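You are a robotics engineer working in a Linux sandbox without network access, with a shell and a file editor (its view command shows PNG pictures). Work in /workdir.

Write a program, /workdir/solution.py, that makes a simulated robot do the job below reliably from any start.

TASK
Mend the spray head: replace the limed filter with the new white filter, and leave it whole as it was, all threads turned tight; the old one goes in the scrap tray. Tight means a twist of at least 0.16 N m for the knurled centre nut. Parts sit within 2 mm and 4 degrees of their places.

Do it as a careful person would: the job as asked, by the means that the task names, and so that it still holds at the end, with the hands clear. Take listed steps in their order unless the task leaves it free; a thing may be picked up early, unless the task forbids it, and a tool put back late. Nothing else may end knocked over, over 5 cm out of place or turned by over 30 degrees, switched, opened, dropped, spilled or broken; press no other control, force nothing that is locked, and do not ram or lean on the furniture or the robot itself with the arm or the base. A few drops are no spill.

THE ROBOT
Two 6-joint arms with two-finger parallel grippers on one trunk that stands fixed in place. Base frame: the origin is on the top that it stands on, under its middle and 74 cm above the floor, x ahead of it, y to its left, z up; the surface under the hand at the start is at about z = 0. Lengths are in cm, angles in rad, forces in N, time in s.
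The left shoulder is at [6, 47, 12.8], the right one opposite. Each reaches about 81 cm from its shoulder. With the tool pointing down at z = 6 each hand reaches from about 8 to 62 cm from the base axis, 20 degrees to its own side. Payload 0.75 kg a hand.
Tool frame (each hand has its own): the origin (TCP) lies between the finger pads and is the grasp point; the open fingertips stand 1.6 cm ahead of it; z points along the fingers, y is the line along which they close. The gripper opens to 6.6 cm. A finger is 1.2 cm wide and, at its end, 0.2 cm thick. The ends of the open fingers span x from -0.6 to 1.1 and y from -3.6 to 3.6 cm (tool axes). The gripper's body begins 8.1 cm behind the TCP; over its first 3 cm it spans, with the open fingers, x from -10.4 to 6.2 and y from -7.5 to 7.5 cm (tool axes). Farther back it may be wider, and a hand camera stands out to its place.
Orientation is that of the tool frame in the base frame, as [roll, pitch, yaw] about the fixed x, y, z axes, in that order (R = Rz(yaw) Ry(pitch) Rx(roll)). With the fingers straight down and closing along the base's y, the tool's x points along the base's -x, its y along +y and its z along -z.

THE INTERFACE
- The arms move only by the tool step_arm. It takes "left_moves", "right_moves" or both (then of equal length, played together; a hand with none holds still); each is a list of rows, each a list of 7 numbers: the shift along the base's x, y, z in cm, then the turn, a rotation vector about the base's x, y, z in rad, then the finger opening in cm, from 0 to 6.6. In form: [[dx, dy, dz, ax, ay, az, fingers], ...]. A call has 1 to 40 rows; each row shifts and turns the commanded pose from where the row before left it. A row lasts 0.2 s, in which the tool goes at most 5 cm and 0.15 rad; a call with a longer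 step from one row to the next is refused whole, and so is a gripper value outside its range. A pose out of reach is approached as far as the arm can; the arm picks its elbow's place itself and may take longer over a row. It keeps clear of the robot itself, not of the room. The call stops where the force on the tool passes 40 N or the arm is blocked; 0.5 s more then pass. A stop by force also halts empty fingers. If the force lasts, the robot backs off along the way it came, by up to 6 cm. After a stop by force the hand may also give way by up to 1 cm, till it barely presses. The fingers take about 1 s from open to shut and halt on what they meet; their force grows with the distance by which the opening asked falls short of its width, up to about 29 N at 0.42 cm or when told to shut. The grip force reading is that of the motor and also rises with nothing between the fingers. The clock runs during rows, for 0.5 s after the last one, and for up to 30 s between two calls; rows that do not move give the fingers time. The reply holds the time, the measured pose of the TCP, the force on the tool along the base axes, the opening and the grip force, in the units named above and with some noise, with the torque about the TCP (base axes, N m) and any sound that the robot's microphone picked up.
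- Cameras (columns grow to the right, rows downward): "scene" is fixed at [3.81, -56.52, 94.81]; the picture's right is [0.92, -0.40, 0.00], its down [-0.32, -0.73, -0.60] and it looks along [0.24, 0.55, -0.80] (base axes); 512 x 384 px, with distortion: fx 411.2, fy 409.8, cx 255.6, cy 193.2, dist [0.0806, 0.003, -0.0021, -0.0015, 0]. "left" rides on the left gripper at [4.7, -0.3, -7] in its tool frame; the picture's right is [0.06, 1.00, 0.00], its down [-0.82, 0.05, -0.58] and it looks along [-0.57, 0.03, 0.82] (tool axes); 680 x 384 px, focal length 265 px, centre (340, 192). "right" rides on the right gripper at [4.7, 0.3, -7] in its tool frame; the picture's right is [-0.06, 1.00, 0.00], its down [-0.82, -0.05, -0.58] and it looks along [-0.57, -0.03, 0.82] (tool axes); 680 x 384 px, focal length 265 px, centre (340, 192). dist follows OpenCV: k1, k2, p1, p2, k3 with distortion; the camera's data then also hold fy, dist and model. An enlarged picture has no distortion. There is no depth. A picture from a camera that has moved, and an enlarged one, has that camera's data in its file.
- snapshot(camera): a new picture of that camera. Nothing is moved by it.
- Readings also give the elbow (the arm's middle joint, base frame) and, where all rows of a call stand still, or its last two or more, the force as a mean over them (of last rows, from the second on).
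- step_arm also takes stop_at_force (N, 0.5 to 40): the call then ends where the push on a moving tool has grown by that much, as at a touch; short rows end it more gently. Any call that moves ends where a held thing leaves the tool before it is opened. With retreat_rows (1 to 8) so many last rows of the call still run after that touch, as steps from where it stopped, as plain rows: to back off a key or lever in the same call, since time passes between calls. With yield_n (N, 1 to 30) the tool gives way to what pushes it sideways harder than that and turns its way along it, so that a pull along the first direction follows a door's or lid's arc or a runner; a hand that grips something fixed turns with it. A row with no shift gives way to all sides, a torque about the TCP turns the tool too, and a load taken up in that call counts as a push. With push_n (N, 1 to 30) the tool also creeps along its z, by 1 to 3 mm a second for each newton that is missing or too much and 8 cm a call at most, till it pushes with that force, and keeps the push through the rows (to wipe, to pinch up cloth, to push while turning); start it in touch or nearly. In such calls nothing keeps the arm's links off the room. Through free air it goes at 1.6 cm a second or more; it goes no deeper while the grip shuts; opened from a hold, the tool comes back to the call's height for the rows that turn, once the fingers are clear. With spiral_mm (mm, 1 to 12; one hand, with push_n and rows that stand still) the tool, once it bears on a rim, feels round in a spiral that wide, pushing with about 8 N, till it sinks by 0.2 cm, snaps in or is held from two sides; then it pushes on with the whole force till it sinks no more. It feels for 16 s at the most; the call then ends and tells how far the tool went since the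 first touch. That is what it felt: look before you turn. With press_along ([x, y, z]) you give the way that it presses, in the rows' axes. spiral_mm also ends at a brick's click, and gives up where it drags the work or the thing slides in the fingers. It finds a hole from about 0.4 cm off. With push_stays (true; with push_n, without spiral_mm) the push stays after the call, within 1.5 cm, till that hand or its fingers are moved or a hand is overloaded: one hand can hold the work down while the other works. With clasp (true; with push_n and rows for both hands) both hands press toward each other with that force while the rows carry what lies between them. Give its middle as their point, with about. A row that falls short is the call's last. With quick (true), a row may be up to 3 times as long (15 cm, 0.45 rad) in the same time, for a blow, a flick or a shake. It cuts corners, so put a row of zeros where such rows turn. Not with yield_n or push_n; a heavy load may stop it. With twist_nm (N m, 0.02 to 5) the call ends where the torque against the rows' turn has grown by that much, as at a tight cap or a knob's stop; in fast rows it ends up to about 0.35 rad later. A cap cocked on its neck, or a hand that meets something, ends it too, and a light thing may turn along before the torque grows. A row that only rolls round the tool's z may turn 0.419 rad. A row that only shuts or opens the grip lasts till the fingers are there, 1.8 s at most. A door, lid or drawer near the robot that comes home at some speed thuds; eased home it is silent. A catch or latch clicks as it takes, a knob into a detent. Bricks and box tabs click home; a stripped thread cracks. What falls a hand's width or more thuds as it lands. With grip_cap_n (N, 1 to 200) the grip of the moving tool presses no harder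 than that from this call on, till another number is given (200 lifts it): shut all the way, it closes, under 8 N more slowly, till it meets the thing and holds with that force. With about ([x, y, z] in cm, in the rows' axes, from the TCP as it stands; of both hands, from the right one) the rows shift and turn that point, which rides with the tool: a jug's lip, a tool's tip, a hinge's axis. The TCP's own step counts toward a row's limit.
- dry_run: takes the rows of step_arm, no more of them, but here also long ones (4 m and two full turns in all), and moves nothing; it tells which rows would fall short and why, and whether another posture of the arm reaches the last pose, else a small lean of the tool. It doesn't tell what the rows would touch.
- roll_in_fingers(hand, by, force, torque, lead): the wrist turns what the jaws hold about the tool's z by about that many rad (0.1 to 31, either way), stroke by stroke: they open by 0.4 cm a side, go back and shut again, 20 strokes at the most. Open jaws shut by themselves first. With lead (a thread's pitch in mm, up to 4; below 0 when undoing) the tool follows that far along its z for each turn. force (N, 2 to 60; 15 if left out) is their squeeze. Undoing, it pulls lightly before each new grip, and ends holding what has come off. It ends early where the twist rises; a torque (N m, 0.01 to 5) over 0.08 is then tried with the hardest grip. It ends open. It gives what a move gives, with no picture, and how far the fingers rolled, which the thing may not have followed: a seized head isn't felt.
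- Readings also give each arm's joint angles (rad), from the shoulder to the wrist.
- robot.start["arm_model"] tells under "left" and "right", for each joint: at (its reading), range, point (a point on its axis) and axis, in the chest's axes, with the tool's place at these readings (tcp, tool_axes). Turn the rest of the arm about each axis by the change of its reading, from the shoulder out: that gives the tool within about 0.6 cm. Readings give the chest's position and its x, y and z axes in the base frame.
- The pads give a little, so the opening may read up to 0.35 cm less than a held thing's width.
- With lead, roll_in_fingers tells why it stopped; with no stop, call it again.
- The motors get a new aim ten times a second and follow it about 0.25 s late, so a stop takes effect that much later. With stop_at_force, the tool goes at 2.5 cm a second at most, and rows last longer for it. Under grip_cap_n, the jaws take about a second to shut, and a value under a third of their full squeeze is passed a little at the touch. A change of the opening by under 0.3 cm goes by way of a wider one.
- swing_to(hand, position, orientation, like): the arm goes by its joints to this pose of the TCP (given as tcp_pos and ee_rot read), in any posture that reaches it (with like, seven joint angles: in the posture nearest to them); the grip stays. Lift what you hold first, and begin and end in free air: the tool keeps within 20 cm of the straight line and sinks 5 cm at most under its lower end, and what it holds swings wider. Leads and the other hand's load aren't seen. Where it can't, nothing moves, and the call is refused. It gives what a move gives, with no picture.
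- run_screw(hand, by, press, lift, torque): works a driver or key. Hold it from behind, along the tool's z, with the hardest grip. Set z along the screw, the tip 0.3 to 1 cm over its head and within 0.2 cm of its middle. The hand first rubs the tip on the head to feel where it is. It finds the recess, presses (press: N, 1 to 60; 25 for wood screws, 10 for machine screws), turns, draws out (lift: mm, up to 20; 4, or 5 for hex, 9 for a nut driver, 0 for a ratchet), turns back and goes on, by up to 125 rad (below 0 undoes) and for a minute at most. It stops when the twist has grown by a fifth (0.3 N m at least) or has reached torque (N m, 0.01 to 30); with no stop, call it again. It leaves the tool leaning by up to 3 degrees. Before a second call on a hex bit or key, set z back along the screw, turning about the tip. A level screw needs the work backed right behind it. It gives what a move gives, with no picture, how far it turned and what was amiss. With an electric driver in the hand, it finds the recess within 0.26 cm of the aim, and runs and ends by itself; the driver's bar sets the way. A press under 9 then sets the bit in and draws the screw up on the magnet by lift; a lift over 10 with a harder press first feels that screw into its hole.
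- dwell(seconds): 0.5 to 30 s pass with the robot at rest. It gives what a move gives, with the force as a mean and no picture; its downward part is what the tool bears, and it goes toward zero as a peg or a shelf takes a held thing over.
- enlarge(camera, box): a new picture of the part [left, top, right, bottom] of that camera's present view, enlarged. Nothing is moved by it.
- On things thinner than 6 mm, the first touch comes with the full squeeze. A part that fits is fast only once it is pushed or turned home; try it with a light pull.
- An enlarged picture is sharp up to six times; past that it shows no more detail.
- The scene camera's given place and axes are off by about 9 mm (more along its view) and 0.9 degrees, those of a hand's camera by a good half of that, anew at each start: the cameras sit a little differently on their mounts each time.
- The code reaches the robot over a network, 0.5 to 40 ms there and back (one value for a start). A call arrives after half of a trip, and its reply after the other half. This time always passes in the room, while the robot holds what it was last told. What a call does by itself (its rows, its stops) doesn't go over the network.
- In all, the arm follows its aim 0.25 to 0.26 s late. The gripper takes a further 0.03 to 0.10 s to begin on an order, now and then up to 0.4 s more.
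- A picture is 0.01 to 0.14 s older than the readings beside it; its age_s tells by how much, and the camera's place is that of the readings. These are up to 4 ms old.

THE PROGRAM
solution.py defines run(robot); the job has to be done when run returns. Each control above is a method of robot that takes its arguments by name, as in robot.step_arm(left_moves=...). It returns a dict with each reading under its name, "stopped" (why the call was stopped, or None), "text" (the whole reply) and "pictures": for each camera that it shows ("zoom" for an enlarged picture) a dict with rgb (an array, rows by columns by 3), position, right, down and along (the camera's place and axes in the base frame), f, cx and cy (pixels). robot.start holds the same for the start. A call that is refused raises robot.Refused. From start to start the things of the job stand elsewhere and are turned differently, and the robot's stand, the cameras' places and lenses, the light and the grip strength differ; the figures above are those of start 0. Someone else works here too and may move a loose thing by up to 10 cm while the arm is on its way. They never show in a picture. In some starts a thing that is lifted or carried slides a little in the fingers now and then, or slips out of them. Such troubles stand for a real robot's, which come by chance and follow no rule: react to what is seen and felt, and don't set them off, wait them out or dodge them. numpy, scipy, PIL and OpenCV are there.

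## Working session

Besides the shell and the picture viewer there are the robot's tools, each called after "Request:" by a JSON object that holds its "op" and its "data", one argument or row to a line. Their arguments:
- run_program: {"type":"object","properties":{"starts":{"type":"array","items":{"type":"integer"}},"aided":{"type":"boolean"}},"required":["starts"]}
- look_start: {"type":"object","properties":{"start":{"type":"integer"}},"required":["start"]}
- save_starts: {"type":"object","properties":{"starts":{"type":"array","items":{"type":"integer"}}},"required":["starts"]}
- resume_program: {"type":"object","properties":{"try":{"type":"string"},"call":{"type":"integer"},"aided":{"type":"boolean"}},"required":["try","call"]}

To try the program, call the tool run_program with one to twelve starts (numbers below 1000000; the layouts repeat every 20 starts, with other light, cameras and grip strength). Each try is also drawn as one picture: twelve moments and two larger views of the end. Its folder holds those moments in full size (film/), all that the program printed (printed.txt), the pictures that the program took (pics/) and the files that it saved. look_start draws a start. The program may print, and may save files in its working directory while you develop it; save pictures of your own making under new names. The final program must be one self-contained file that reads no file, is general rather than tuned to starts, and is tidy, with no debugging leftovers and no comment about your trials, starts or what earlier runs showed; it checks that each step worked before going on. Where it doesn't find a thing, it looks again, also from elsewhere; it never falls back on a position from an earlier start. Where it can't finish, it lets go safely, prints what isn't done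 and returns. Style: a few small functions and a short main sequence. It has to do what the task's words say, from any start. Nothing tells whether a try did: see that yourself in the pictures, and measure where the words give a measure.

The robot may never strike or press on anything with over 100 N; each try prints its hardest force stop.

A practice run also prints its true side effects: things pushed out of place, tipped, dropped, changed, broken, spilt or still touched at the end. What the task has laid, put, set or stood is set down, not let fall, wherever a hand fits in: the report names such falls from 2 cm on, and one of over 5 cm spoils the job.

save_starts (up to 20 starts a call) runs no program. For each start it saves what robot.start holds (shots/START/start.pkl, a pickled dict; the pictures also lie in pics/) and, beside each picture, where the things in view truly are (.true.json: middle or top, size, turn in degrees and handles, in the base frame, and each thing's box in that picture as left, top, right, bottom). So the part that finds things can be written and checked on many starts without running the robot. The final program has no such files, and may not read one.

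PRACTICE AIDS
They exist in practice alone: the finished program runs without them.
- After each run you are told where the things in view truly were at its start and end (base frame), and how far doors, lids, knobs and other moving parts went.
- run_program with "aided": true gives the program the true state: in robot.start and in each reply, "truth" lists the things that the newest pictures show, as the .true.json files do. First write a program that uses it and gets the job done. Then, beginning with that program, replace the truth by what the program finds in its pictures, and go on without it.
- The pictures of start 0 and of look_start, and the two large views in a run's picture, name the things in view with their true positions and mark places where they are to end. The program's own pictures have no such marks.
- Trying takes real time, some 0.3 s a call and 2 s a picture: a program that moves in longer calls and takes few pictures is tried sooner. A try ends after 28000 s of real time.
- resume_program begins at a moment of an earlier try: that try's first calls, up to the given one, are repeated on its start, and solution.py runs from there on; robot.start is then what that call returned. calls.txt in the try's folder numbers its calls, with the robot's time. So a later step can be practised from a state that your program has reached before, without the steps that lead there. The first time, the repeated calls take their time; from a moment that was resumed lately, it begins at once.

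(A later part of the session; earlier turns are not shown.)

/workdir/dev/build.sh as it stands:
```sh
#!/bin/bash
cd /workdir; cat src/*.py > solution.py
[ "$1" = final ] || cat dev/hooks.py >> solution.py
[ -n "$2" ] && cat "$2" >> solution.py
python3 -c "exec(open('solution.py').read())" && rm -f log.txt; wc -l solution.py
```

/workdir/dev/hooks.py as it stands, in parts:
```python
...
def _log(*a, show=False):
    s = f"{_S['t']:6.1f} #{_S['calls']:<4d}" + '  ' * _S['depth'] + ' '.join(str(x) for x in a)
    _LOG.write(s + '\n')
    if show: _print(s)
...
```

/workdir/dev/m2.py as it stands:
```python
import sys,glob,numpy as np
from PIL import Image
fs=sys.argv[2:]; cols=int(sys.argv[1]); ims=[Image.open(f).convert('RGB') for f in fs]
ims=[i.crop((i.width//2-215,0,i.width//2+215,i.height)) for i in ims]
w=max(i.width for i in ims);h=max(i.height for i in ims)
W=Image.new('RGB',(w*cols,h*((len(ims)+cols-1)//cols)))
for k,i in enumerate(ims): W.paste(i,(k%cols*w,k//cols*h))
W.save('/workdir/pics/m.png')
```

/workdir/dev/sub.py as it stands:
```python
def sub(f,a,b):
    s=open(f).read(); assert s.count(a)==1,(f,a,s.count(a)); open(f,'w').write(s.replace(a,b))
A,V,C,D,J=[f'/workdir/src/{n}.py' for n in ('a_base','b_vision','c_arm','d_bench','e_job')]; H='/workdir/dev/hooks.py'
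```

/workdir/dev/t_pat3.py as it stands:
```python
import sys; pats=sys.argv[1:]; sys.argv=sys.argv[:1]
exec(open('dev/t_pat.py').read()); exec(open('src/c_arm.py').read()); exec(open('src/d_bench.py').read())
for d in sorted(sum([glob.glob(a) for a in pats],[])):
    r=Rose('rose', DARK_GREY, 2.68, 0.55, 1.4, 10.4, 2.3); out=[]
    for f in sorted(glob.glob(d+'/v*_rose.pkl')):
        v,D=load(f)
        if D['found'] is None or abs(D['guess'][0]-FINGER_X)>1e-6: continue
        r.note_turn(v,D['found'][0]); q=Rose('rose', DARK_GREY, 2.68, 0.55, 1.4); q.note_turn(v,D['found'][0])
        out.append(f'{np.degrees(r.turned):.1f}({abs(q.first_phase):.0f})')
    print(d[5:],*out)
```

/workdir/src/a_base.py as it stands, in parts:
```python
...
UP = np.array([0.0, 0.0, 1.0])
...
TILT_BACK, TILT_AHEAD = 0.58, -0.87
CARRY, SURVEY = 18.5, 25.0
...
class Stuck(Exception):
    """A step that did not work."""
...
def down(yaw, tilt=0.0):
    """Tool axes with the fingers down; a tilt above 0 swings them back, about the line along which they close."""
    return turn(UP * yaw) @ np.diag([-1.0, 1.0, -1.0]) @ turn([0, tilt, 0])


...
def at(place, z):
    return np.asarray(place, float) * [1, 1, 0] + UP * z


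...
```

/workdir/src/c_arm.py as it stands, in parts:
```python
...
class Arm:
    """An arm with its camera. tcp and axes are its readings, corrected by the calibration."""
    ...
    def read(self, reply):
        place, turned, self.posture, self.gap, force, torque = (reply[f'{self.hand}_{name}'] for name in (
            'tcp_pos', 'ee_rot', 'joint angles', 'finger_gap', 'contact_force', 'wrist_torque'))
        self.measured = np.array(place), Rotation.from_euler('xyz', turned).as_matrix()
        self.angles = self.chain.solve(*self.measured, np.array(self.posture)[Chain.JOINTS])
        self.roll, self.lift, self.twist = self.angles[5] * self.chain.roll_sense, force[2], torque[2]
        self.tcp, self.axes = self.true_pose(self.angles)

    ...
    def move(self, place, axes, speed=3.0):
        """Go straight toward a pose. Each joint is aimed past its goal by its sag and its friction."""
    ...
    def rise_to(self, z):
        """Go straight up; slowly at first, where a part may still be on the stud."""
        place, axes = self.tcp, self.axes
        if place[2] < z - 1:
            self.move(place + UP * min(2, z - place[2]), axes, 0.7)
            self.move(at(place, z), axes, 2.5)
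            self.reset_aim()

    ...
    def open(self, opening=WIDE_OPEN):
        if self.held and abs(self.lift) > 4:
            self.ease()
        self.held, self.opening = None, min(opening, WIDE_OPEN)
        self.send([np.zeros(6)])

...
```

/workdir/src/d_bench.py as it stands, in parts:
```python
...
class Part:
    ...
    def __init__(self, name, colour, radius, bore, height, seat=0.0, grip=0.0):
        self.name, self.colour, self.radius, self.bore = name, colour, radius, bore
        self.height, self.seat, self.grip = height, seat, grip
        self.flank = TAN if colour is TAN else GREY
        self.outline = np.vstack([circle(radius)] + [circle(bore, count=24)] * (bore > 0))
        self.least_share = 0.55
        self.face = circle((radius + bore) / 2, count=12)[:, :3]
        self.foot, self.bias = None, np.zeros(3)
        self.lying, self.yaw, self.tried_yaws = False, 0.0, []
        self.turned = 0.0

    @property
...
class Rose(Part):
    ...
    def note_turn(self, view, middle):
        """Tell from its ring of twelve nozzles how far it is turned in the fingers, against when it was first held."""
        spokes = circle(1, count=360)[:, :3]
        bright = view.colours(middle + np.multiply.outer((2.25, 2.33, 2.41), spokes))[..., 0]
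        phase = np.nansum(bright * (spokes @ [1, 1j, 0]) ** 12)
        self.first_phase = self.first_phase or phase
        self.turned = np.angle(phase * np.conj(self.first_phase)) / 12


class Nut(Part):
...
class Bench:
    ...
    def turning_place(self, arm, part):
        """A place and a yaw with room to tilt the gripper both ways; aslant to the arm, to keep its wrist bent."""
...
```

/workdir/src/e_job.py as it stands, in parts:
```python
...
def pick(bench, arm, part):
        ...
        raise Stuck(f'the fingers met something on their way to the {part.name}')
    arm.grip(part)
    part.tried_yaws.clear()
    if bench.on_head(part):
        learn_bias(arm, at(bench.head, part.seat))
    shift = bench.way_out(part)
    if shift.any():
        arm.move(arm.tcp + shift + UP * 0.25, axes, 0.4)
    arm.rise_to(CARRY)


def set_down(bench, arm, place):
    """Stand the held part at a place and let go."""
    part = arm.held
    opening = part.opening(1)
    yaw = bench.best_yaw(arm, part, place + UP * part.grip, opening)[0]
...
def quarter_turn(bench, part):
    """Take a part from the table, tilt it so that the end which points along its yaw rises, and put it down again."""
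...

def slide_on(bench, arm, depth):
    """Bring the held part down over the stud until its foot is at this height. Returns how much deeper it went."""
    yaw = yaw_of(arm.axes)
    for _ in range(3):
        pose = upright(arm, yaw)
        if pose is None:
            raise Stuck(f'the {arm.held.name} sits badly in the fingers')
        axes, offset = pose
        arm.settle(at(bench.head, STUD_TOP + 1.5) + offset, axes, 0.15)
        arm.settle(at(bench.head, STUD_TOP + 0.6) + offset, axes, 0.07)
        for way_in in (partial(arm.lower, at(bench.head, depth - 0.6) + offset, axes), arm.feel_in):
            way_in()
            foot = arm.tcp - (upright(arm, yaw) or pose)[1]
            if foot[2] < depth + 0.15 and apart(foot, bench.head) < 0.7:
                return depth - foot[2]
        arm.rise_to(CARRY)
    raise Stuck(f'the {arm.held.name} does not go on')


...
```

Request:
{"op": "run_program", "data": {
  "starts": [232,234,235,242,236,237],
  "aided": true
}}

```text
start 232: the program ran to its end; ended at 533 s after 427 calls; force stops 0; side effects: none; picture: runs/044_start232/film.png
truly, at the start (base frame, cm): white filter middle [24.2, -5.1, 1.3], turned -24.0 degrees; chrome shell middle [20.8, 9.0, 9.3], turned -90.0 degrees; spray rose middle [20.8, 9.0, 11.1], turned -90.0 degrees; knurled centre nut middle [20.8, 9.0, 12.5], turned -90.0 degrees; scrap tray top [12.9, -13.7, 0.4], turned -111.0 degrees; leaflet middle [48.5, 12.0, 13.3], turned -80.0 degrees; scrap tray middle [12.9, -13.7, 1.5], turned -111.0 degrees
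truly, at the end (base frame, cm): chrome shell middle [20.8, 9.0, 9.3], turned -90.0 degrees; spray rose middle [20.8, 9.0, 11.1], turned -61.0 degrees; knurled centre nut middle [20.8, 9.0, 12.5], turned -13.0 degrees; limed filter middle [12.3, -13.5, 1.7], turned -78.0 degrees; scrap tray top [12.9, -13.7, 0.4], turned -111.0 degrees; descaler carton middle [51.8, 66.0, 3.0], turned -85.0 degrees; leaflet middle [48.5, 12.0, 13.3], turned -80.0 degrees; scrap tray middle [12.9, -13.7, 1.5], turned -111.0 degrees
 150.6 #106 INJECT yaw -0.4
 533.2 #427 PRINT The spray head is mended; the wrist read a twist of 0.30 N m on the nut.
 533.2 #427 END cpu 42

start 234: the program ran to its end; ended at 520 s after 422 calls; force stops 0; side effects: none; picture: runs/044_start234/film.png
truly, at the start (base frame, cm): white filter middle [15.4, 9.0, 1.3], turned 172.0 degrees; chrome shell middle [20.8, 19.0, 9.3], turned -90.0 degrees; spray rose middle [20.8, 19.0, 11.1], turned -90.0 degrees; knurled centre nut middle [20.8, 19.0, 12.5], turned -90.0 degrees; scrap tray top [21.1, -12.6, 0.4], turned 96.0 degrees; leaflet middle [47.9, 12.2, 13.3], turned -91.0 degrees
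truly, at the end (base frame, cm): chrome shell middle [20.8, 19.0, 9.3], turned -105.0 degrees; spray rose middle [20.8, 19.0, 11.1], turned -92.0 degrees; knurled centre nut middle [20.8, 19.0, 12.5], turned -9.0 degrees; limed filter middle [21.4, -12.6, 1.7], turned -101.0 degrees; scrap tray top [21.1, -12.6, 0.4], turned 96.0 degrees; scrap tray middle [21.1, -12.6, 1.5], turned 96.0 degrees; leaflet middle [47.9, 12.2, 13.3], turned -91.0 degrees; descaler carton middle [51.8, 76.0, 3.0], turned -85.0 degrees
 151.3 #110 INJECT yaw 0.2
 171.6 #128       SOUND heard: thud
 171.6 #128 PRINT Trouble: the shell is not in the fingers.
 520.5 #422 PRINT The spray head is mended; the wrist read a twist of 0.32 N m on the nut.
 520.5 #422 END cpu 45

start 235: the program ran to its end; ended at 546 s after 433 calls; force stops 0; side effects: none; picture: runs/044_start235/film.png
truly, at the start (base frame, cm): white filter middle [17.5, 0.0, 1.3], turned 115.0 degrees; chrome shell middle [15.8, 14.0, 9.3], turned -90.0 degrees; spray rose middle [15.8, 14.0, 11.1], turned -90.0 degrees; knurled centre nut middle [15.8, 14.0, 12.5], turned -90.0 degrees; scrap tray top [15.3, -11.5, 0.4], turned -85.0 degrees; leaflet middle [41.1, 23.6, 13.3], turned -94.0 degrees
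truly, at the end (base frame, cm): chrome shell middle [15.9, 13.9, 9.3], turned -90.0 degrees; spray rose middle [15.8, 13.9, 11.1], turned -92.0 degrees; knurled centre nut middle [15.8, 14.0, 12.5], turned -46.0 degrees; limed filter middle [14.7, -11.8, 1.7], turned -54.0 degrees; scrap tray top [15.3, -11.5, 0.4], turned -85.0 degrees; leaflet middle [41.1, 23.6, 13.3], turned -94.0 degrees; descaler carton middle [46.8, 71.0, 3.0], turned -85.0 degrees
 162.9 #117 INJECT yaw 1.3
 545.7 #433 PRINT The spray head is mended; the wrist read a twist of 0.31 N m on the nut.
 545.7 #433 END cpu 43

start 242: the program ran to its end; ended at 541 s after 461 calls; force stops 0; side effects: none; picture: runs/044_start242/film.png
truly, at the start (base frame, cm): white filter middle [22.2, -10.2, 1.3], turned 72.0 degrees; chrome shell middle [20.8, 4.0, 9.3], turned -90.0 degrees; spray rose middle [20.8, 4.0, 11.1], turned -90.0 degrees; knurled centre nut middle [20.8, 4.0, 12.5], turned -90.0 degrees; scrap tray top [8.3, -14.7, 0.4], turned 114.0 degrees; leaflet middle [48.0, -2.1, 13.3], turned -100.0 degrees; scrap tray middle [8.3, -14.7, 1.5], turned 114.0 degrees
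truly, at the end (base frame, cm): white filter middle [20.8, 4.0, 9.1], turned 73.0 degrees; chrome shell middle [20.9, 3.9, 9.3], turned -91.0 degrees; spray rose middle [20.8, 3.9, 11.1], turned -62.0 degrees; knurled centre nut middle [20.8, 4.0, 12.5], turned -15.0 degrees; limed filter middle [8.0, -15.1, 1.7], turned -90.0 degrees; scrap tray top [8.3, -14.7, 0.4], turned 114.0 degrees; descaler carton middle [51.8, 61.0, 3.0], turned -85.0 degrees
 150.7 #111 INJECT yaw -0.4
 540.8 #461 PRINT The spray head is mended; the wrist read a twist of 0.32 N m on the nut.
 540.8 #461 END cpu 43

start 236: the program ran to its end; ended at 613 s after 501 calls; force stops 0; side effects: none; picture: runs/044_start236/film.png
truly, at the start (base frame, cm): white filter middle [28.2, -4.9, 1.3], turned 21.0 degrees; chrome shell middle [30.8, 14.0, 9.3], turned -90.0 degrees; spray rose middle [30.8, 14.0, 11.1], turned -90.0 degrees; knurled centre nut middle [30.8, 14.0, 12.5], turned -90.0 degrees; scrap tray top [24.7, -20.1, 0.4], turned -86.0 degrees; leaflet middle [54.2, 17.6, 13.3], turned -74.0 degrees; scrap tray middle [24.7, -20.1, 1.5], turned -86.0 degrees
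truly, at the end (base frame, cm): white filter middle [30.8, 14.0, 9.1], turned 45.0 degrees; chrome shell middle [30.9, 13.9, 9.3], turned -91.0 degrees; spray rose middle [30.8, 14.0, 11.1], turned -94.0 degrees; knurled centre nut middle [30.8, 14.0, 12.5], turned -7.0 degrees; limed filter middle [24.6, -20.5, 1.7], turned -90.0 degrees; scrap tray top [24.7, -20.1, 0.4], turned -86.0 degrees; scrap tray middle [24.7, -20.1, 1.5], turned -86.0 degrees; leaflet middle [54.2, 17.6, 13.3], turned -74.0 degrees
 150.4 #107 INJECT flip
 353.1 #277 PRINT Trouble: the new filter is not where it was.
 613.2 #501 PRINT The spray head is mended; the wrist read a twist of 0.32 N m on the nut.
 613.2 #501 END cpu 61

start 237: the program ran to its end; ended at 578 s after 461 calls; force stops 0; side effects: none; picture: runs/044_start237/film.png
truly, at the start (base frame, cm): white filter middle [38.2, -6.7, 1.3], turned -173.0 degrees; chrome shell middle [30.8, 14.0, 9.3], turned -90.0 degrees; spray rose middle [30.8, 14.0, 11.1], turned -90.0 degrees; knurled centre nut middle [30.8, 14.0, 12.5], turned -90.0 degrees; scrap tray top [21.3, 3.0, 0.4], turned 105.0 degrees; scrap tray middle [21.3, 3.0, 1.5], turned 105.0 degrees; leaflet middle [52.1, 17.6, 13.3], turned -92.0 degrees
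truly, at the end (base frame, cm): white filter middle [30.8, 14.0, 9.1], turned 106.0 degrees; chrome shell middle [30.9, 14.0, 9.3], turned -90.0 degrees; spray rose middle [30.7, 14.0, 11.1], turned -91.0 degrees; knurled centre nut middle [30.8, 14.0, 12.5], turned 2.0 degrees; limed filter middle [20.8, 3.1, 1.7], turned -90.0 degrees; scrap tray top [21.3, 3.0, 0.4], turned 105.0 degrees; leaflet middle [52.1, 17.6, 13.3], turned -92.0 degrees
 151.6 #105 INJECT flip
 577.8 #461 PRINT The spray head is mended; the wrist read a twist of 0.30 N m on the nut.
 577.8 #461 END cpu 54
```

```bash
cd /workdir && python3 dev/t_pat3.py 'runs/044_*'; for s in 236 237; do grep -E "TRUTH spray|INJECT|> quarter|lying|Trouble" runs/044_start$s/log.txt | sed 's/  */ /g' | cut -c1-170; done; python3 dev/m2.py 4 $(ls runs/044_start236/v*_rose.jpg | tail -n +4 | head -12) && python3 -c "
from PIL import Image
i=Image.open('pics/m.png'); i.resize((i.width*2//3,i.height*2//3),Image.LANCZOS).save('pics/m.png')"
```

```text
044_start232 0.0(111) -0.0(114) 6.9(118) 7.0(110)
044_start234 0.0(126) 0.1(125) 12.1(133) 12.1(131)
044_start235 0.0(116) -0.1(81) 12.9(134) 12.8(127)
044_start236 0.0(105) -0.1(110) 1.3(111) 1.4(109)
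044_start237 0.0(99) -0.2(100) -5.1(112) -5.3(102)
044_start242 0.0(113) -0.0(116) 7.9(120) 8.0(112)
 131.9 #91 TRUTH spray rose [30.8, 14.0, 11.1] -> [30.8, 13.9, 11.1] tilt 0 yaw -91.0
 138.1 #96 TRUTH spray rose [30.8, 13.9, 11.1] -> [20.1, 24.7, 16.9] tilt 0 yaw -91.0
 150.4 #107 INJECT flip
 150.4 #107 > quarter_turn rose
 155.3 #113 TRUTH spray rose [20.1, 24.7, 16.9] -> [20.6, 24.7, 0.7] tilt 0 yaw -91.0
 199.8 #140 TRUTH spray rose [20.6, 24.7, 0.7] -> [26.4, 28.0, 0.7] tilt 0 yaw 148.0
 353.1 #277 PRINT Trouble: the new filter is not where it was.
 468.6 #387 TRUTH spray rose [26.4, 28.0, 0.7] -> [30.2, 14.2, 17.5] tilt 0 yaw -92.0
 480.2 #400 TRUTH spray rose [30.2, 14.2, 17.5] -> [30.8, 13.9, 11.1] tilt 0 yaw -93.0
 599.0 #491 TRUTH spray rose [30.8, 13.9, 11.1] -> [30.8, 14.0, 11.1] tilt 0 yaw -94.0
 139.0 #94 TRUTH spray rose [30.8, 14.1, 11.1] -> [30.4, 29.4, 17.0] tilt 0 yaw -90.0
 151.6 #105 INJECT flip
 151.6 #105 > quarter_turn rose
 155.5 #110 TRUTH spray rose [30.4, 29.4, 17.0] -> [30.9, 29.4, 0.7] tilt 0 yaw -90.0
 197.2 #137 TRUTH spray rose [30.9, 29.4, 0.7] -> [31.4, 37.1, 0.7] tilt 0 yaw -22.0
 434.2 #351 TRUTH spray rose [31.4, 37.1, 0.7] -> [30.5, 14.2, 17.1] tilt 1 yaw -85.0
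 447.6 #366 TRUTH spray rose [30.5, 14.2, 17.1] -> [30.8, 14.0, 11.1] tilt 0 yaw -85.0
 452.1 #371 TRUTH spray rose [30.8, 14.0, 11.1] -> [30.7, 14.0, 11.1] tilt 0 yaw -90.0
 564.7 #452 TRUTH spray rose [30.7, 14.0, 11.1] -> [30.7, 14.0, 11.1] tilt 0 yaw -91.0
```

View /workdir/pics/m.png

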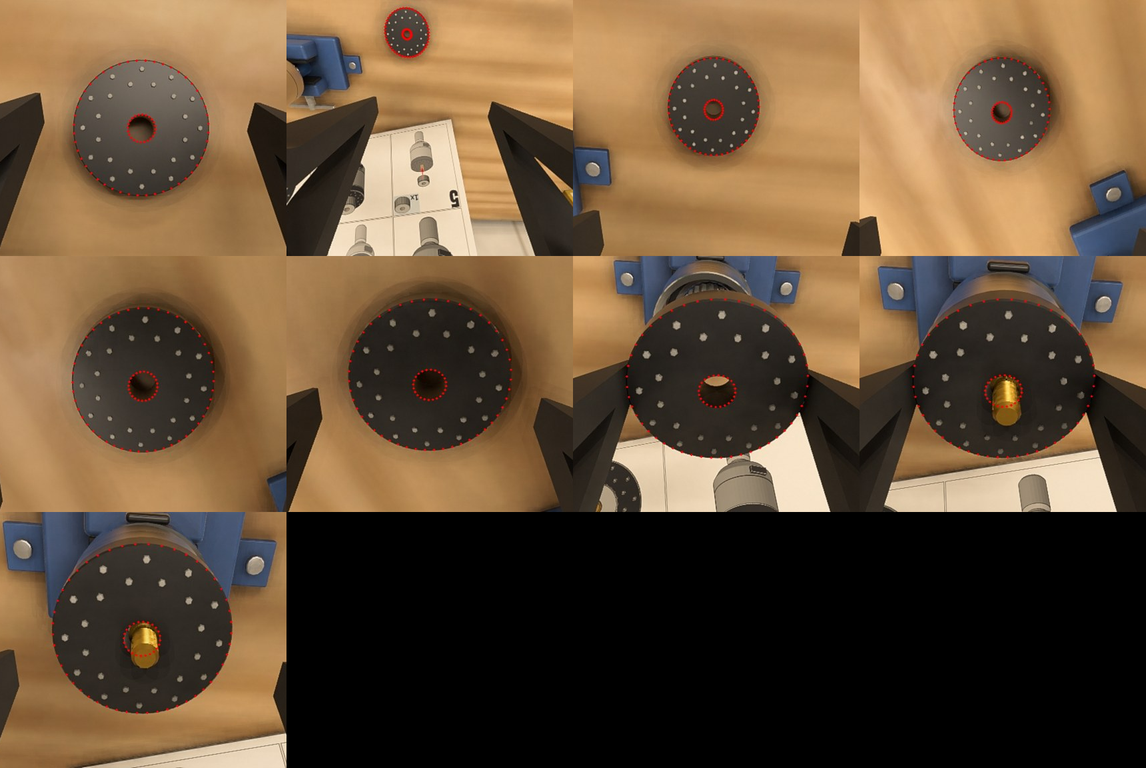

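```bash
cd /workdir && python3 - <<'E'
exec(open('dev/sub.py').read())
sub(D,"""        self.turned = 0.0
""","""        self.turned, self.face_up = 0.0, True
""")
sub(D,"""        self.turned = np.angle(phase * np.conj(self.first_phase)) / 12
""","""        self.turned = np.angle(phase * np.conj(self.first_phase)) / 12
        self.face_up = abs(phase) >= 0.2 * abs(self.first_phase)
""")
sub(J,"""            raise Stuck(f'the {arm.held.name} sits badly in the fingers')
""","""            raise Stuck(f'the {arm.held.name} sits badly in the fingers')
        if not arm.held.face_up:
            raise Stuck(f'the {arm.held.name} is upside down')
""")
E
cat > dev/x_rose2.py <<'E'

_set_aside = set_aside
_done = []
def set_aside(bench, part):
    global TILT_AHEAD
    _set_aside(bench, part)
    if part is bench.rose and not _done:
        _done.append(1)
        _log('INJECT flip', show=True)
        arm = bench.main
        def settle(place, axes, *a):
            if arm.held:
                arm.move(place + UP * 4, down(part.yaw, -1.4)); part.foot = at(place, 0); arm.open(); arm.move(arm.tcp + UP * 8, arm.axes); arm.move(at(place, CARRY), down(part.yaw)); raise Stuck('INJECTED')
            Arm.settle(arm, place, axes, *a)
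        arm.settle = settle
        try: quarter_turn(bench, part)
        finally: del arm.settle
E
dev/build.sh dev dev/x_rose2.py; grep -E "move|grip|open|lower" runs/044_start236/log.txt | awk '$1>150 && $1<200' | sed 's/  */ /g' | cut -c1-130 | tail -22
```

```text
1403 solution.py
 158.2 #116 move left [21.36 24.81 3.96] 0.4 err [-0.07 -0.02 -0.01] rot [ 0. -0.1 0. ] Fz 3.3 gap 6.39
 159.1 #117 move left [21.36 24.81 3.4 ] 0.4 err [ 0.01 0.01 -0.06] rot [ 0.1 0.1 -0.1] Fz 2.1 gap 6.39
 160.1 #118 move left [21.36 24.81 2.8 ] 0.4 err [ 0.06 0.04 -0.01] rot [ 0.1 -0. -0. ] Fz 2.8 gap 6.39
 161.0 #119 move left [21.36 24.81 2.24] 0.4 err [0.05 0.04 0. ] rot [-0. 0.2 0.3] Fz 2.3 gap 6.39
 161.9 #120 move left [21.36 24.81 1.72] 0.4 err [0.11 0.01 0.05] rot [-0.2 -0.2 0.4] Fz 3.0 gap 6.39
 161.9 #120 lower left [21.36 24.81 1.72] -> False tcp [21.47 24.81 1.78] tilt [-31.2 -0.4] Fz 3.0 Tz -0.01 gap 6.39 q6 0.43
 164.1 #122 grip left rose -> None tcp [21.5 24.8 1.75] tilt [-31.2 -0.5] Fz 0.2 Tz 0.0 gap 5.37 q6 0.43
 175.7 #123 move left [21.5 24.8 3.75] 0.7 err [-0.14 0.02 -0.39] rot [0.4 0.4 0.3] Fz -3.6 gap 5.37
 177.4 #124 move left [21.5 24.8 18.5] 2.5 err [ 0.1 0.19 -0.38] rot [-0.1 0.1 0.1] Fz -3.1 gap 5.37
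 182.1 #126 move left [28. 31. 18.5] err [-0.22 -0.09 0.19] rot [-0. 0.2 0.5] Fz 1.2 gap 5.37
 184.2 #127 move left [28.35 31.57 10.92] err [-0.21 0.1 0.46] rot [ 0.4 -0.6 -0.5] Fz 2.5 gap 5.37
 185.4 #128 move left [28.35 31.57 5.6 ] 2.5 err [0.28 0.01 0.21] rot [-0.3 -0.5 0.2] Fz 2.2 gap 5.37
 186.3 #129 move left [28.35 31.57 5.26] 0.4 err [ 0.02 -0.04 -0.02] rot [-0.2 0.2 0.2] Fz 3.0 gap 5.37
 187.2 #130 move left [28.35 31.57 4.69] 0.4 err [-0.04 -0.01 -0.02] rot [-0.2 0.2 -0. ] Fz 1.9 gap 5.37
 188.2 #131 move left [28.35 31.57 4.12] 0.4 err [ 0.02 -0. 0.02] rot [ 0.1 -0.5 -0.1] Fz 1.5 gap 5.37
 189.1 #132 move left [28.35 31.57 3.6 ] 0.4 err [-0.05 -0.04 0.13] rot [-0.1 -0. 0.2] Fz 9.6 gap 5.37
 189.1 #132 lower left [28.35 31.57 0.92] -> True tcp [28.31 31.52 3.73] tilt [-23.1 -37.3] Fz 9.6 Tz 0.03 gap 5.37 q6 -2.61
 190.7 #134 open left 6.36 -> None tcp [28.34 31.49 3.74] tilt [-23. -37.4] Fz -0.4 Tz -0.04 gap 6.39 q6 -2.61
 192.1 #135 move left [28.34 31.49 5.74] 0.7 err [-0.1 0. -0.35] rot [0. 0.3 0. ] Fz -3.3 gap 6.39
 193.2 #136 move left [28.34 31.49 12. ] 2.5 err [-0.21 -0.06 -0.26] rot [-0. 0.2 0.4] Fz -3.5 gap 6.39
 196.1 #138 move left [28. 31. 18.5] err [ 0.12 -0.31 0.2 ] rot [-0.8 0.3 0.4] Fz 0.2 gap 6.39
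 199.8 #139 move left [28. 31. 18.5] err [0.14 0.07 0.09] rot [ 0.4 -0.7 -0.6] Fz 2.3 gap 6.39
```

Request:
{"op": "run_program", "data": {
  "starts": [236,237,234],
  "aided": true
}}

```text
start 236: the program ran to its end; ended at 823 s after 667 calls; force stops 0; side effects: none; picture: runs/045_start236/film.png
truly, at the start (base frame, cm): white filter middle [28.2, -4.9, 1.3], turned 21.0 degrees; chrome shell middle [30.8, 14.0, 9.3], turned -90.0 degrees; spray rose middle [30.8, 14.0, 11.1], turned -90.0 degrees; knurled centre nut middle [30.8, 14.0, 12.5], turned -90.0 degrees; scrap tray top [24.7, -20.1, 0.4], turned -86.0 degrees; leaflet middle [54.2, 17.6, 13.3], turned -74.0 degrees; scrap tray middle [24.7, -20.1, 1.5], turned -86.0 degrees
truly, at the end (base frame, cm): white filter middle [30.8, 14.0, 9.1], turned 21.0 degrees; chrome shell middle [30.9, 13.9, 9.3], turned -90.0 degrees; spray rose middle [20.8, 25.5, 0.7], turned 37.0 degrees; knurled centre nut middle [17.3, 14.4, 0.7], turned -54.0 degrees; limed filter middle [24.6, -20.4, 1.7], turned -90.0 degrees; scrap tray top [24.7, -20.1, 0.4], turned -86.0 degrees; scrap tray middle [24.7, -20.1, 1.5], turned -86.0 degrees; leaflet middle [54.2, 17.6, 13.3], turned -74.0 degrees
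 159.2 #120 INJECT flip
 196.8 #143 PRINT Trouble: INJECTED.
 476.8 #396 PRINT Trouble: the rose is upside down.
 515.8 #428 PRINT Trouble: the left hand met something.
 545.2 #456 PRINT Trouble: the rose is upside down.
 592.2 #493 PRINT Trouble: the rose is upside down.
 640.2 #530 PRINT Trouble: the rose is upside down.
 687.7 #567 PRINT Trouble: the rose is upside down.
 750.8 #611 PRINT Trouble: the rose is upside down.
 797.7 #648 PRINT Trouble: the rose is upside down.
 823.2 #667 PRINT Not done: fit the rose; do the nut up tight; see that the limed filter is still in the tray.
 823.2 #667 END cpu 103

start 237: the program ran to its end; ended at 590 s after 456 calls; force stops 0; side effects: none; picture: runs/045_start237/film.png
truly, at the start (base frame, cm): white filter middle [38.2, -6.7, 1.3], turned -173.0 degrees; chrome shell middle [30.8, 14.0, 9.3], turned -90.0 degrees; spray rose middle [30.8, 14.0, 11.1], turned -90.0 degrees; knurled centre nut middle [30.8, 14.0, 12.5], turned -90.0 degrees; scrap tray top [21.3, 3.0, 0.4], turned 105.0 degrees; scrap tray middle [21.3, 3.0, 1.5], turned 105.0 degrees; leaflet middle [52.1, 17.6, 13.3], turned -92.0 degrees
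truly, at the end (base frame, cm): white filter middle [30.9, 14.0, 9.1], turned 169.0 degrees; chrome shell middle [30.9, 13.9, 9.3], turned -92.0 degrees; spray rose middle [30.9, 14.0, 11.1], turned -91.0 degrees; knurled centre nut middle [30.8, 14.0, 12.5], turned 0.0 degrees; limed filter middle [20.8, 3.0, 1.7], turned -90.0 degrees; scrap tray top [21.3, 3.0, 0.4], turned 105.0 degrees; leaflet middle [52.1, 17.6, 13.3], turned -92.0 degrees
 154.6 #106 INJECT flip
 192.9 #131 PRINT Trouble: INJECTED.
 589.7 #456 PRINT The spray head is mended; the wrist read a twist of 0.30 N m on the nut.
 589.7 #456 END cpu 54

start 234: the program ran to its end; ended at 581 s after 450 calls; force stops 0; side effects: none; picture: runs/045_start234/film.png
truly, at the start (base frame, cm): white filter middle [15.4, 9.0, 1.3], turned 172.0 degrees; chrome shell middle [20.8, 19.0, 9.3], turned -90.0 degrees; spray rose middle [20.8, 19.0, 11.1], turned -90.0 degrees; knurled centre nut middle [20.8, 19.0, 12.5], turned -90.0 degrees; scrap tray top [21.1, -12.6, 0.4], turned 96.0 degrees; leaflet middle [47.9, 12.2, 13.3], turned -91.0 degrees
truly, at the end (base frame, cm): chrome shell middle [20.9, 19.0, 9.3], turned -91.0 degrees; spray rose middle [20.9, 19.0, 11.1], turned -121.0 degrees; knurled centre nut middle [20.8, 19.0, 12.5], turned -9.0 degrees; limed filter middle [21.6, -12.7, 1.7], turned -90.0 degrees; scrap tray top [21.1, -12.6, 0.4], turned 96.0 degrees; scrap tray middle [21.1, -12.6, 1.5], turned 96.0 degrees; leaflet middle [47.9, 12.2, 13.3], turned -91.0 degrees; descaler carton middle [51.8, 76.0, 3.0], turned -85.0 degrees
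 146.4 #104 INJECT flip
 182.6 #127 PRINT Trouble: INJECTED.
 580.6 #450 PRINT The spray head is mended; the wrist read a twist of 0.31 N m on the nut.
 580.6 #450 END cpu 55
```

```bash
cd /workdir && python3 dev/t_pat3.py 'runs/045_*' | cut -c1-200; for s in 236 237 234; do echo = $s; grep -E "TRUTH spray|INJECT|> quarter" runs/045_start$s/log.txt | sed 's/  */ /g' | cut -c1-150 | head -8; done; grep -B22 "met something" runs/045_start236/log.txt | sed 's/  */ /g' | cut -c1-170 | head -30;  python3 dev/m2.py 4 $(ls runs/045_start236/v*_rose.jpg | tail -n +4 | head -8) && python3 -c "
from PIL import Image
i=Image.open('pics/m.png'); i.resize((i.width*2//3,i.height*2//3),Image.LANCZOS).save('pics/m.png')"
```

```text
045_start234 0.0(122) 0.0(126) -14.6(140) -14.6(138) -14.4(133)
045_start236 0.0(102) -0.0(107) -14.3(1) 5.5(3) 8.6(2) -3.3(3) -3.5(4) -11.7(8) 0.3(3) -14.6(4) -3.0(2) -13.6(7) -9.7(6) -11.5(7) -4.2(5) -14.9(3)
045_start237 0.0(99) -0.2(101) 10.2(103) 10.3(100) 13.3(104)
= 236
 148.1 #110 TRUTH spray rose [30.8, 14.1, 11.1] -> [20.3, 24.7, 17.3] tilt 0 yaw -90.0
 159.2 #120 INJECT flip
 159.2 #120 > quarter_turn rose
 163.4 #125 TRUTH spray rose [20.3, 24.7, 17.3] -> [20.5, 25.0, 0.7] tilt 0 yaw -90.0
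 196.8 #143 ! quarter_turn INJECTED
 196.8 #143 PRINT Trouble: INJECTED.
 203.5 #149 TRUTH spray rose [20.5, 25.0, 0.7] -> [29.0, 33.2, 0.7] tilt 180 yaw 153.0
 476.8 #396 TRUTH spray rose [29.0, 33.2, 0.7] -> [30.7, 13.9, 17.7] tilt 180 yaw -87.0
= 237
 141.9 #95 TRUTH spray rose [30.8, 14.1, 11.1] -> [30.4, 29.3, 16.9] tilt 0 yaw -90.0
 154.6 #106 INJECT flip
 154.6 #106 > quarter_turn rose
 159.3 #112 TRUTH spray rose [30.4, 29.3, 16.9] -> [30.9, 29.3, 0.7] tilt 0 yaw -90.0
 192.9 #131 ! quarter_turn INJECTED
 192.9 #131 PRINT Trouble: INJECTED.
 198.2 #137 TRUTH spray rose [30.9, 29.3, 0.7] -> [34.3, 41.5, 0.7] tilt 0 yaw -31.0
 438.0 #349 TRUTH spray rose [34.3, 41.5, 0.7] -> [30.5, 14.3, 17.1] tilt 0 yaw -100.0
= 234
 133.9 #93 TRUTH spray rose [20.8, 19.0, 11.1] -> [29.2, 31.1, 17.0] tilt 0 yaw -90.0
 146.4 #104 INJECT flip
 146.4 #104 > quarter_turn rose
 150.1 #109 TRUTH spray rose [29.2, 31.1, 17.0] -> [29.2, 30.9, 0.7] tilt 0 yaw -90.0
 182.6 #127 ! quarter_turn INJECTED
 182.6 #127 PRINT Trouble: INJECTED.
 188.1 #133 TRUTH spray rose [29.2, 30.9, 0.7] -> [33.5, 46.5, 0.7] tilt 0 yaw -35.0
 402.1 #336 TRUTH spray rose [33.5, 46.5, 0.7] -> [20.5, 19.0, 16.7] tilt 1 yaw -105.0
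 501.6 #414 move left [20.54 24.94 18.5 ] err [-0.1 0.04 -0.09] rot [ 0. 0.1 -0.3] Fz -2.2 gap 6.35
 501.6 #415 face v071_rose [20.82 25.44 1.4 ] share 0.57 lean [1. 0.2] off guess [-1.18 25.44 -0. ] err [ -0.08 0.24 -17.1 ] tilt 180 cpu 1.0
 503.3 #416 move left [20.82 25.44 18.5 ] err [-0.04 -0.08 -0.14] rot [ 0.2 0.2 -0.2] Fz 0.9 gap 6.35
 503.3 #417 face v072_rose [20.9 25.5 0.86] share 0.76 lean [-0. 0.5] off guess [ 0.08 0.07 -0.54] err [ 0. 0.3 -17.64] tilt 180 cpu 0.4
 503.3 #417 > fit rose
 503.3 #417 > pick left rose
 503.3 #417 best_yaw left rose [20.9 25.5 1.76] 6.6 (-2.1, 2.794736230649452)
 503.3 #417 plan_grip left rose (-2.1, 6.6, 2.3)
 507.5 #418 move left [20.9 25.5 18.5] err [-0. 0.26 -0.02] rot [0.1 0.2 0.5] Fz 1.1 gap 6.35
 507.5 #419 face v073_rose [20.9 25.48 0.98] share 0.76 lean [ 0.1 -0.9] off guess [-0. -0.02 0.12] err [ 0. 0.28 -17.52] tilt 180 cpu 0.3
 507.5 #419 best_yaw left rose [20.9 25.48 1.88] 6.6 (-2.1, 2.7970570137423714)
 507.5 #419 plan_grip left rose (-2.1, 6.6, 2.3)
 508.5 #420 move left [20.9 25.48 18.5 ] err [-0.04 0.07 -0.03] rot [ 0.2 -0. -0.1] Fz -1.9 gap 6.35
 509.9 #421 move left [20.77 25.25 11. ] 2.5 err [0.04 0.01 0.31] rot [-0.3 -0.2 -0.3] Fz 3.1 gap 6.35
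 509.9 #422 face v074_rose [20.82 25.5 0.71] share 0.72 lean [-0.4 -0.4] off guess [-0.08 0.02 -0.27] err [ -0.08 0.3 -17.79] tilt 180 cpu 0.6
 511.6 #423 move left [20.68 25.27 3.71] 2.5 err [-0.07 0.02 0.22] rot [-0.3 -0.2 0.2] Fz 3.0 gap 6.35
 511.6 #424 face v075_rose [20.77 25.52 0.51] share 0.76 lean [-0.4 0.2] off guess [-0.05 0.02 -0.2 ] err [ -0.13 0.32 -17.99] tilt 180 cpu 0.3
 512.7 #425 move left [20.64 25.29 2.51] 2.5 err [-0.02 -0. -0.06] rot [ 0.2 0.2 -0.1] Fz 3.1 gap 6.35
 513.6 #426 move left [20.64 25.29 1.9 ] 0.4 err [-0.13 -0.06 -0.11] rot [ 0.1 -0.1 -0.1] Fz 2.7 gap 6.35
 515.0 #427 move left [20.64 25.29 1.41] 0.4 err [-0.06 -0.08 0.07] rot [-0.2 0.3 0.1] Fz 22.0 gap 6.43
 515.0 #427 lower left [20.64 25.29 1.41] -> False tcp [20.57 25.21 1.49] tilt [-0.3 -0.2] Fz 22.0 Tz 0.08 gap 6.43 q6 -1.19
 515.8 #428 move left [20.64 25.29 1.41] 2.5 err [-0.08 -0.07 0.06] rot [-0.1 0.1 0.1] Fz 15.1 gap 6.47
 515.8 #428 ! pick the left hand met something
 515.8 #428 ! fit the left hand met something
 515.8 #428 PRINT Trouble: the left hand met something.
```

View /workdir/pics/m.png

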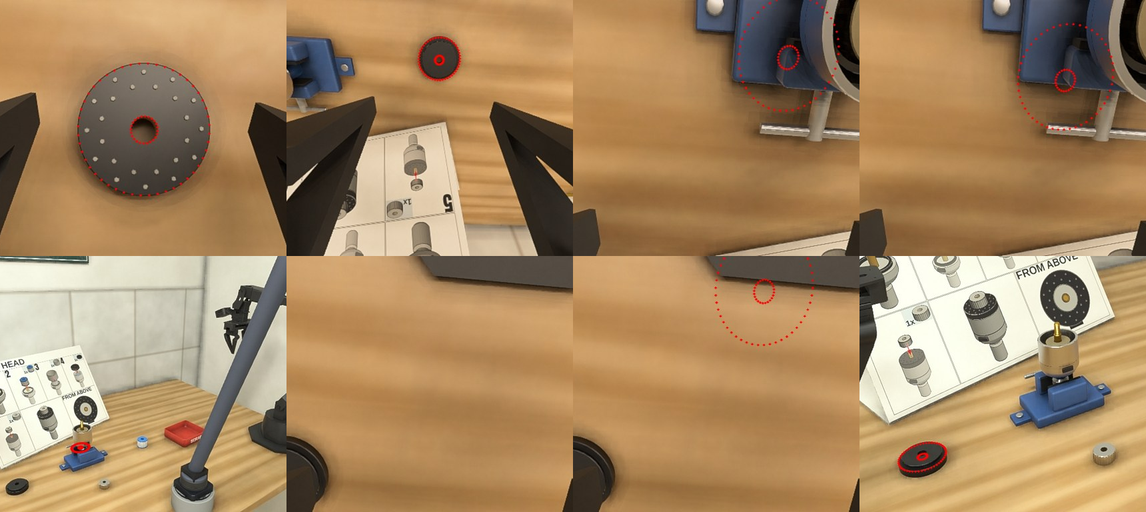

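```bash
cd /workdir && python3 - <<'E'
exec(open('dev/sub.py').read())
sub(J,"""            raise Stuck(f'the {arm.held.name} is upside down')
""","""            turn_over(bench, arm, arm.held)
""")
sub(J,"""        arm.rise_to(CARRY)
        place, yaw = bench.turning_place(arm, nut)
        set_down(bench, arm, place)
        nut.yaw = yaw
        quarter_turn(bench, nut)
        raise Stuck('the nut slid past the start of the thread, so it is being turned over')
""","""        turn_over(bench, arm, nut)
""")
sub(J,"""def slide_on(bench, arm, depth):""","""def turn_over(bench, arm, part):
    \"\"\"Put the held part on its side and break off the step: finding the part again takes it the rest of the way.\"\"\"
    arm.rise_to(CARRY)
    place, yaw = bench.turning_place(arm, part)
    set_down(bench, arm, place)
    part.yaw = yaw
    quarter_turn(bench, part)
    raise Stuck(f'the {part.name} was upside down')


def slide_on(bench, arm, depth):""")
E
sed -i 's/arm.move(place + UP \* 4, down(part.yaw, -1.4))/arm.move(place + UP * 7, down(part.yaw, -1.0)); arm.move(place + UP * 7, down(part.yaw, -1.85))/' dev/x_rose2.py; cat src/*.py | awk 'length>120'; dev/build.sh dev dev/x_rose2.py
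```

```text
1408 solution.py
```

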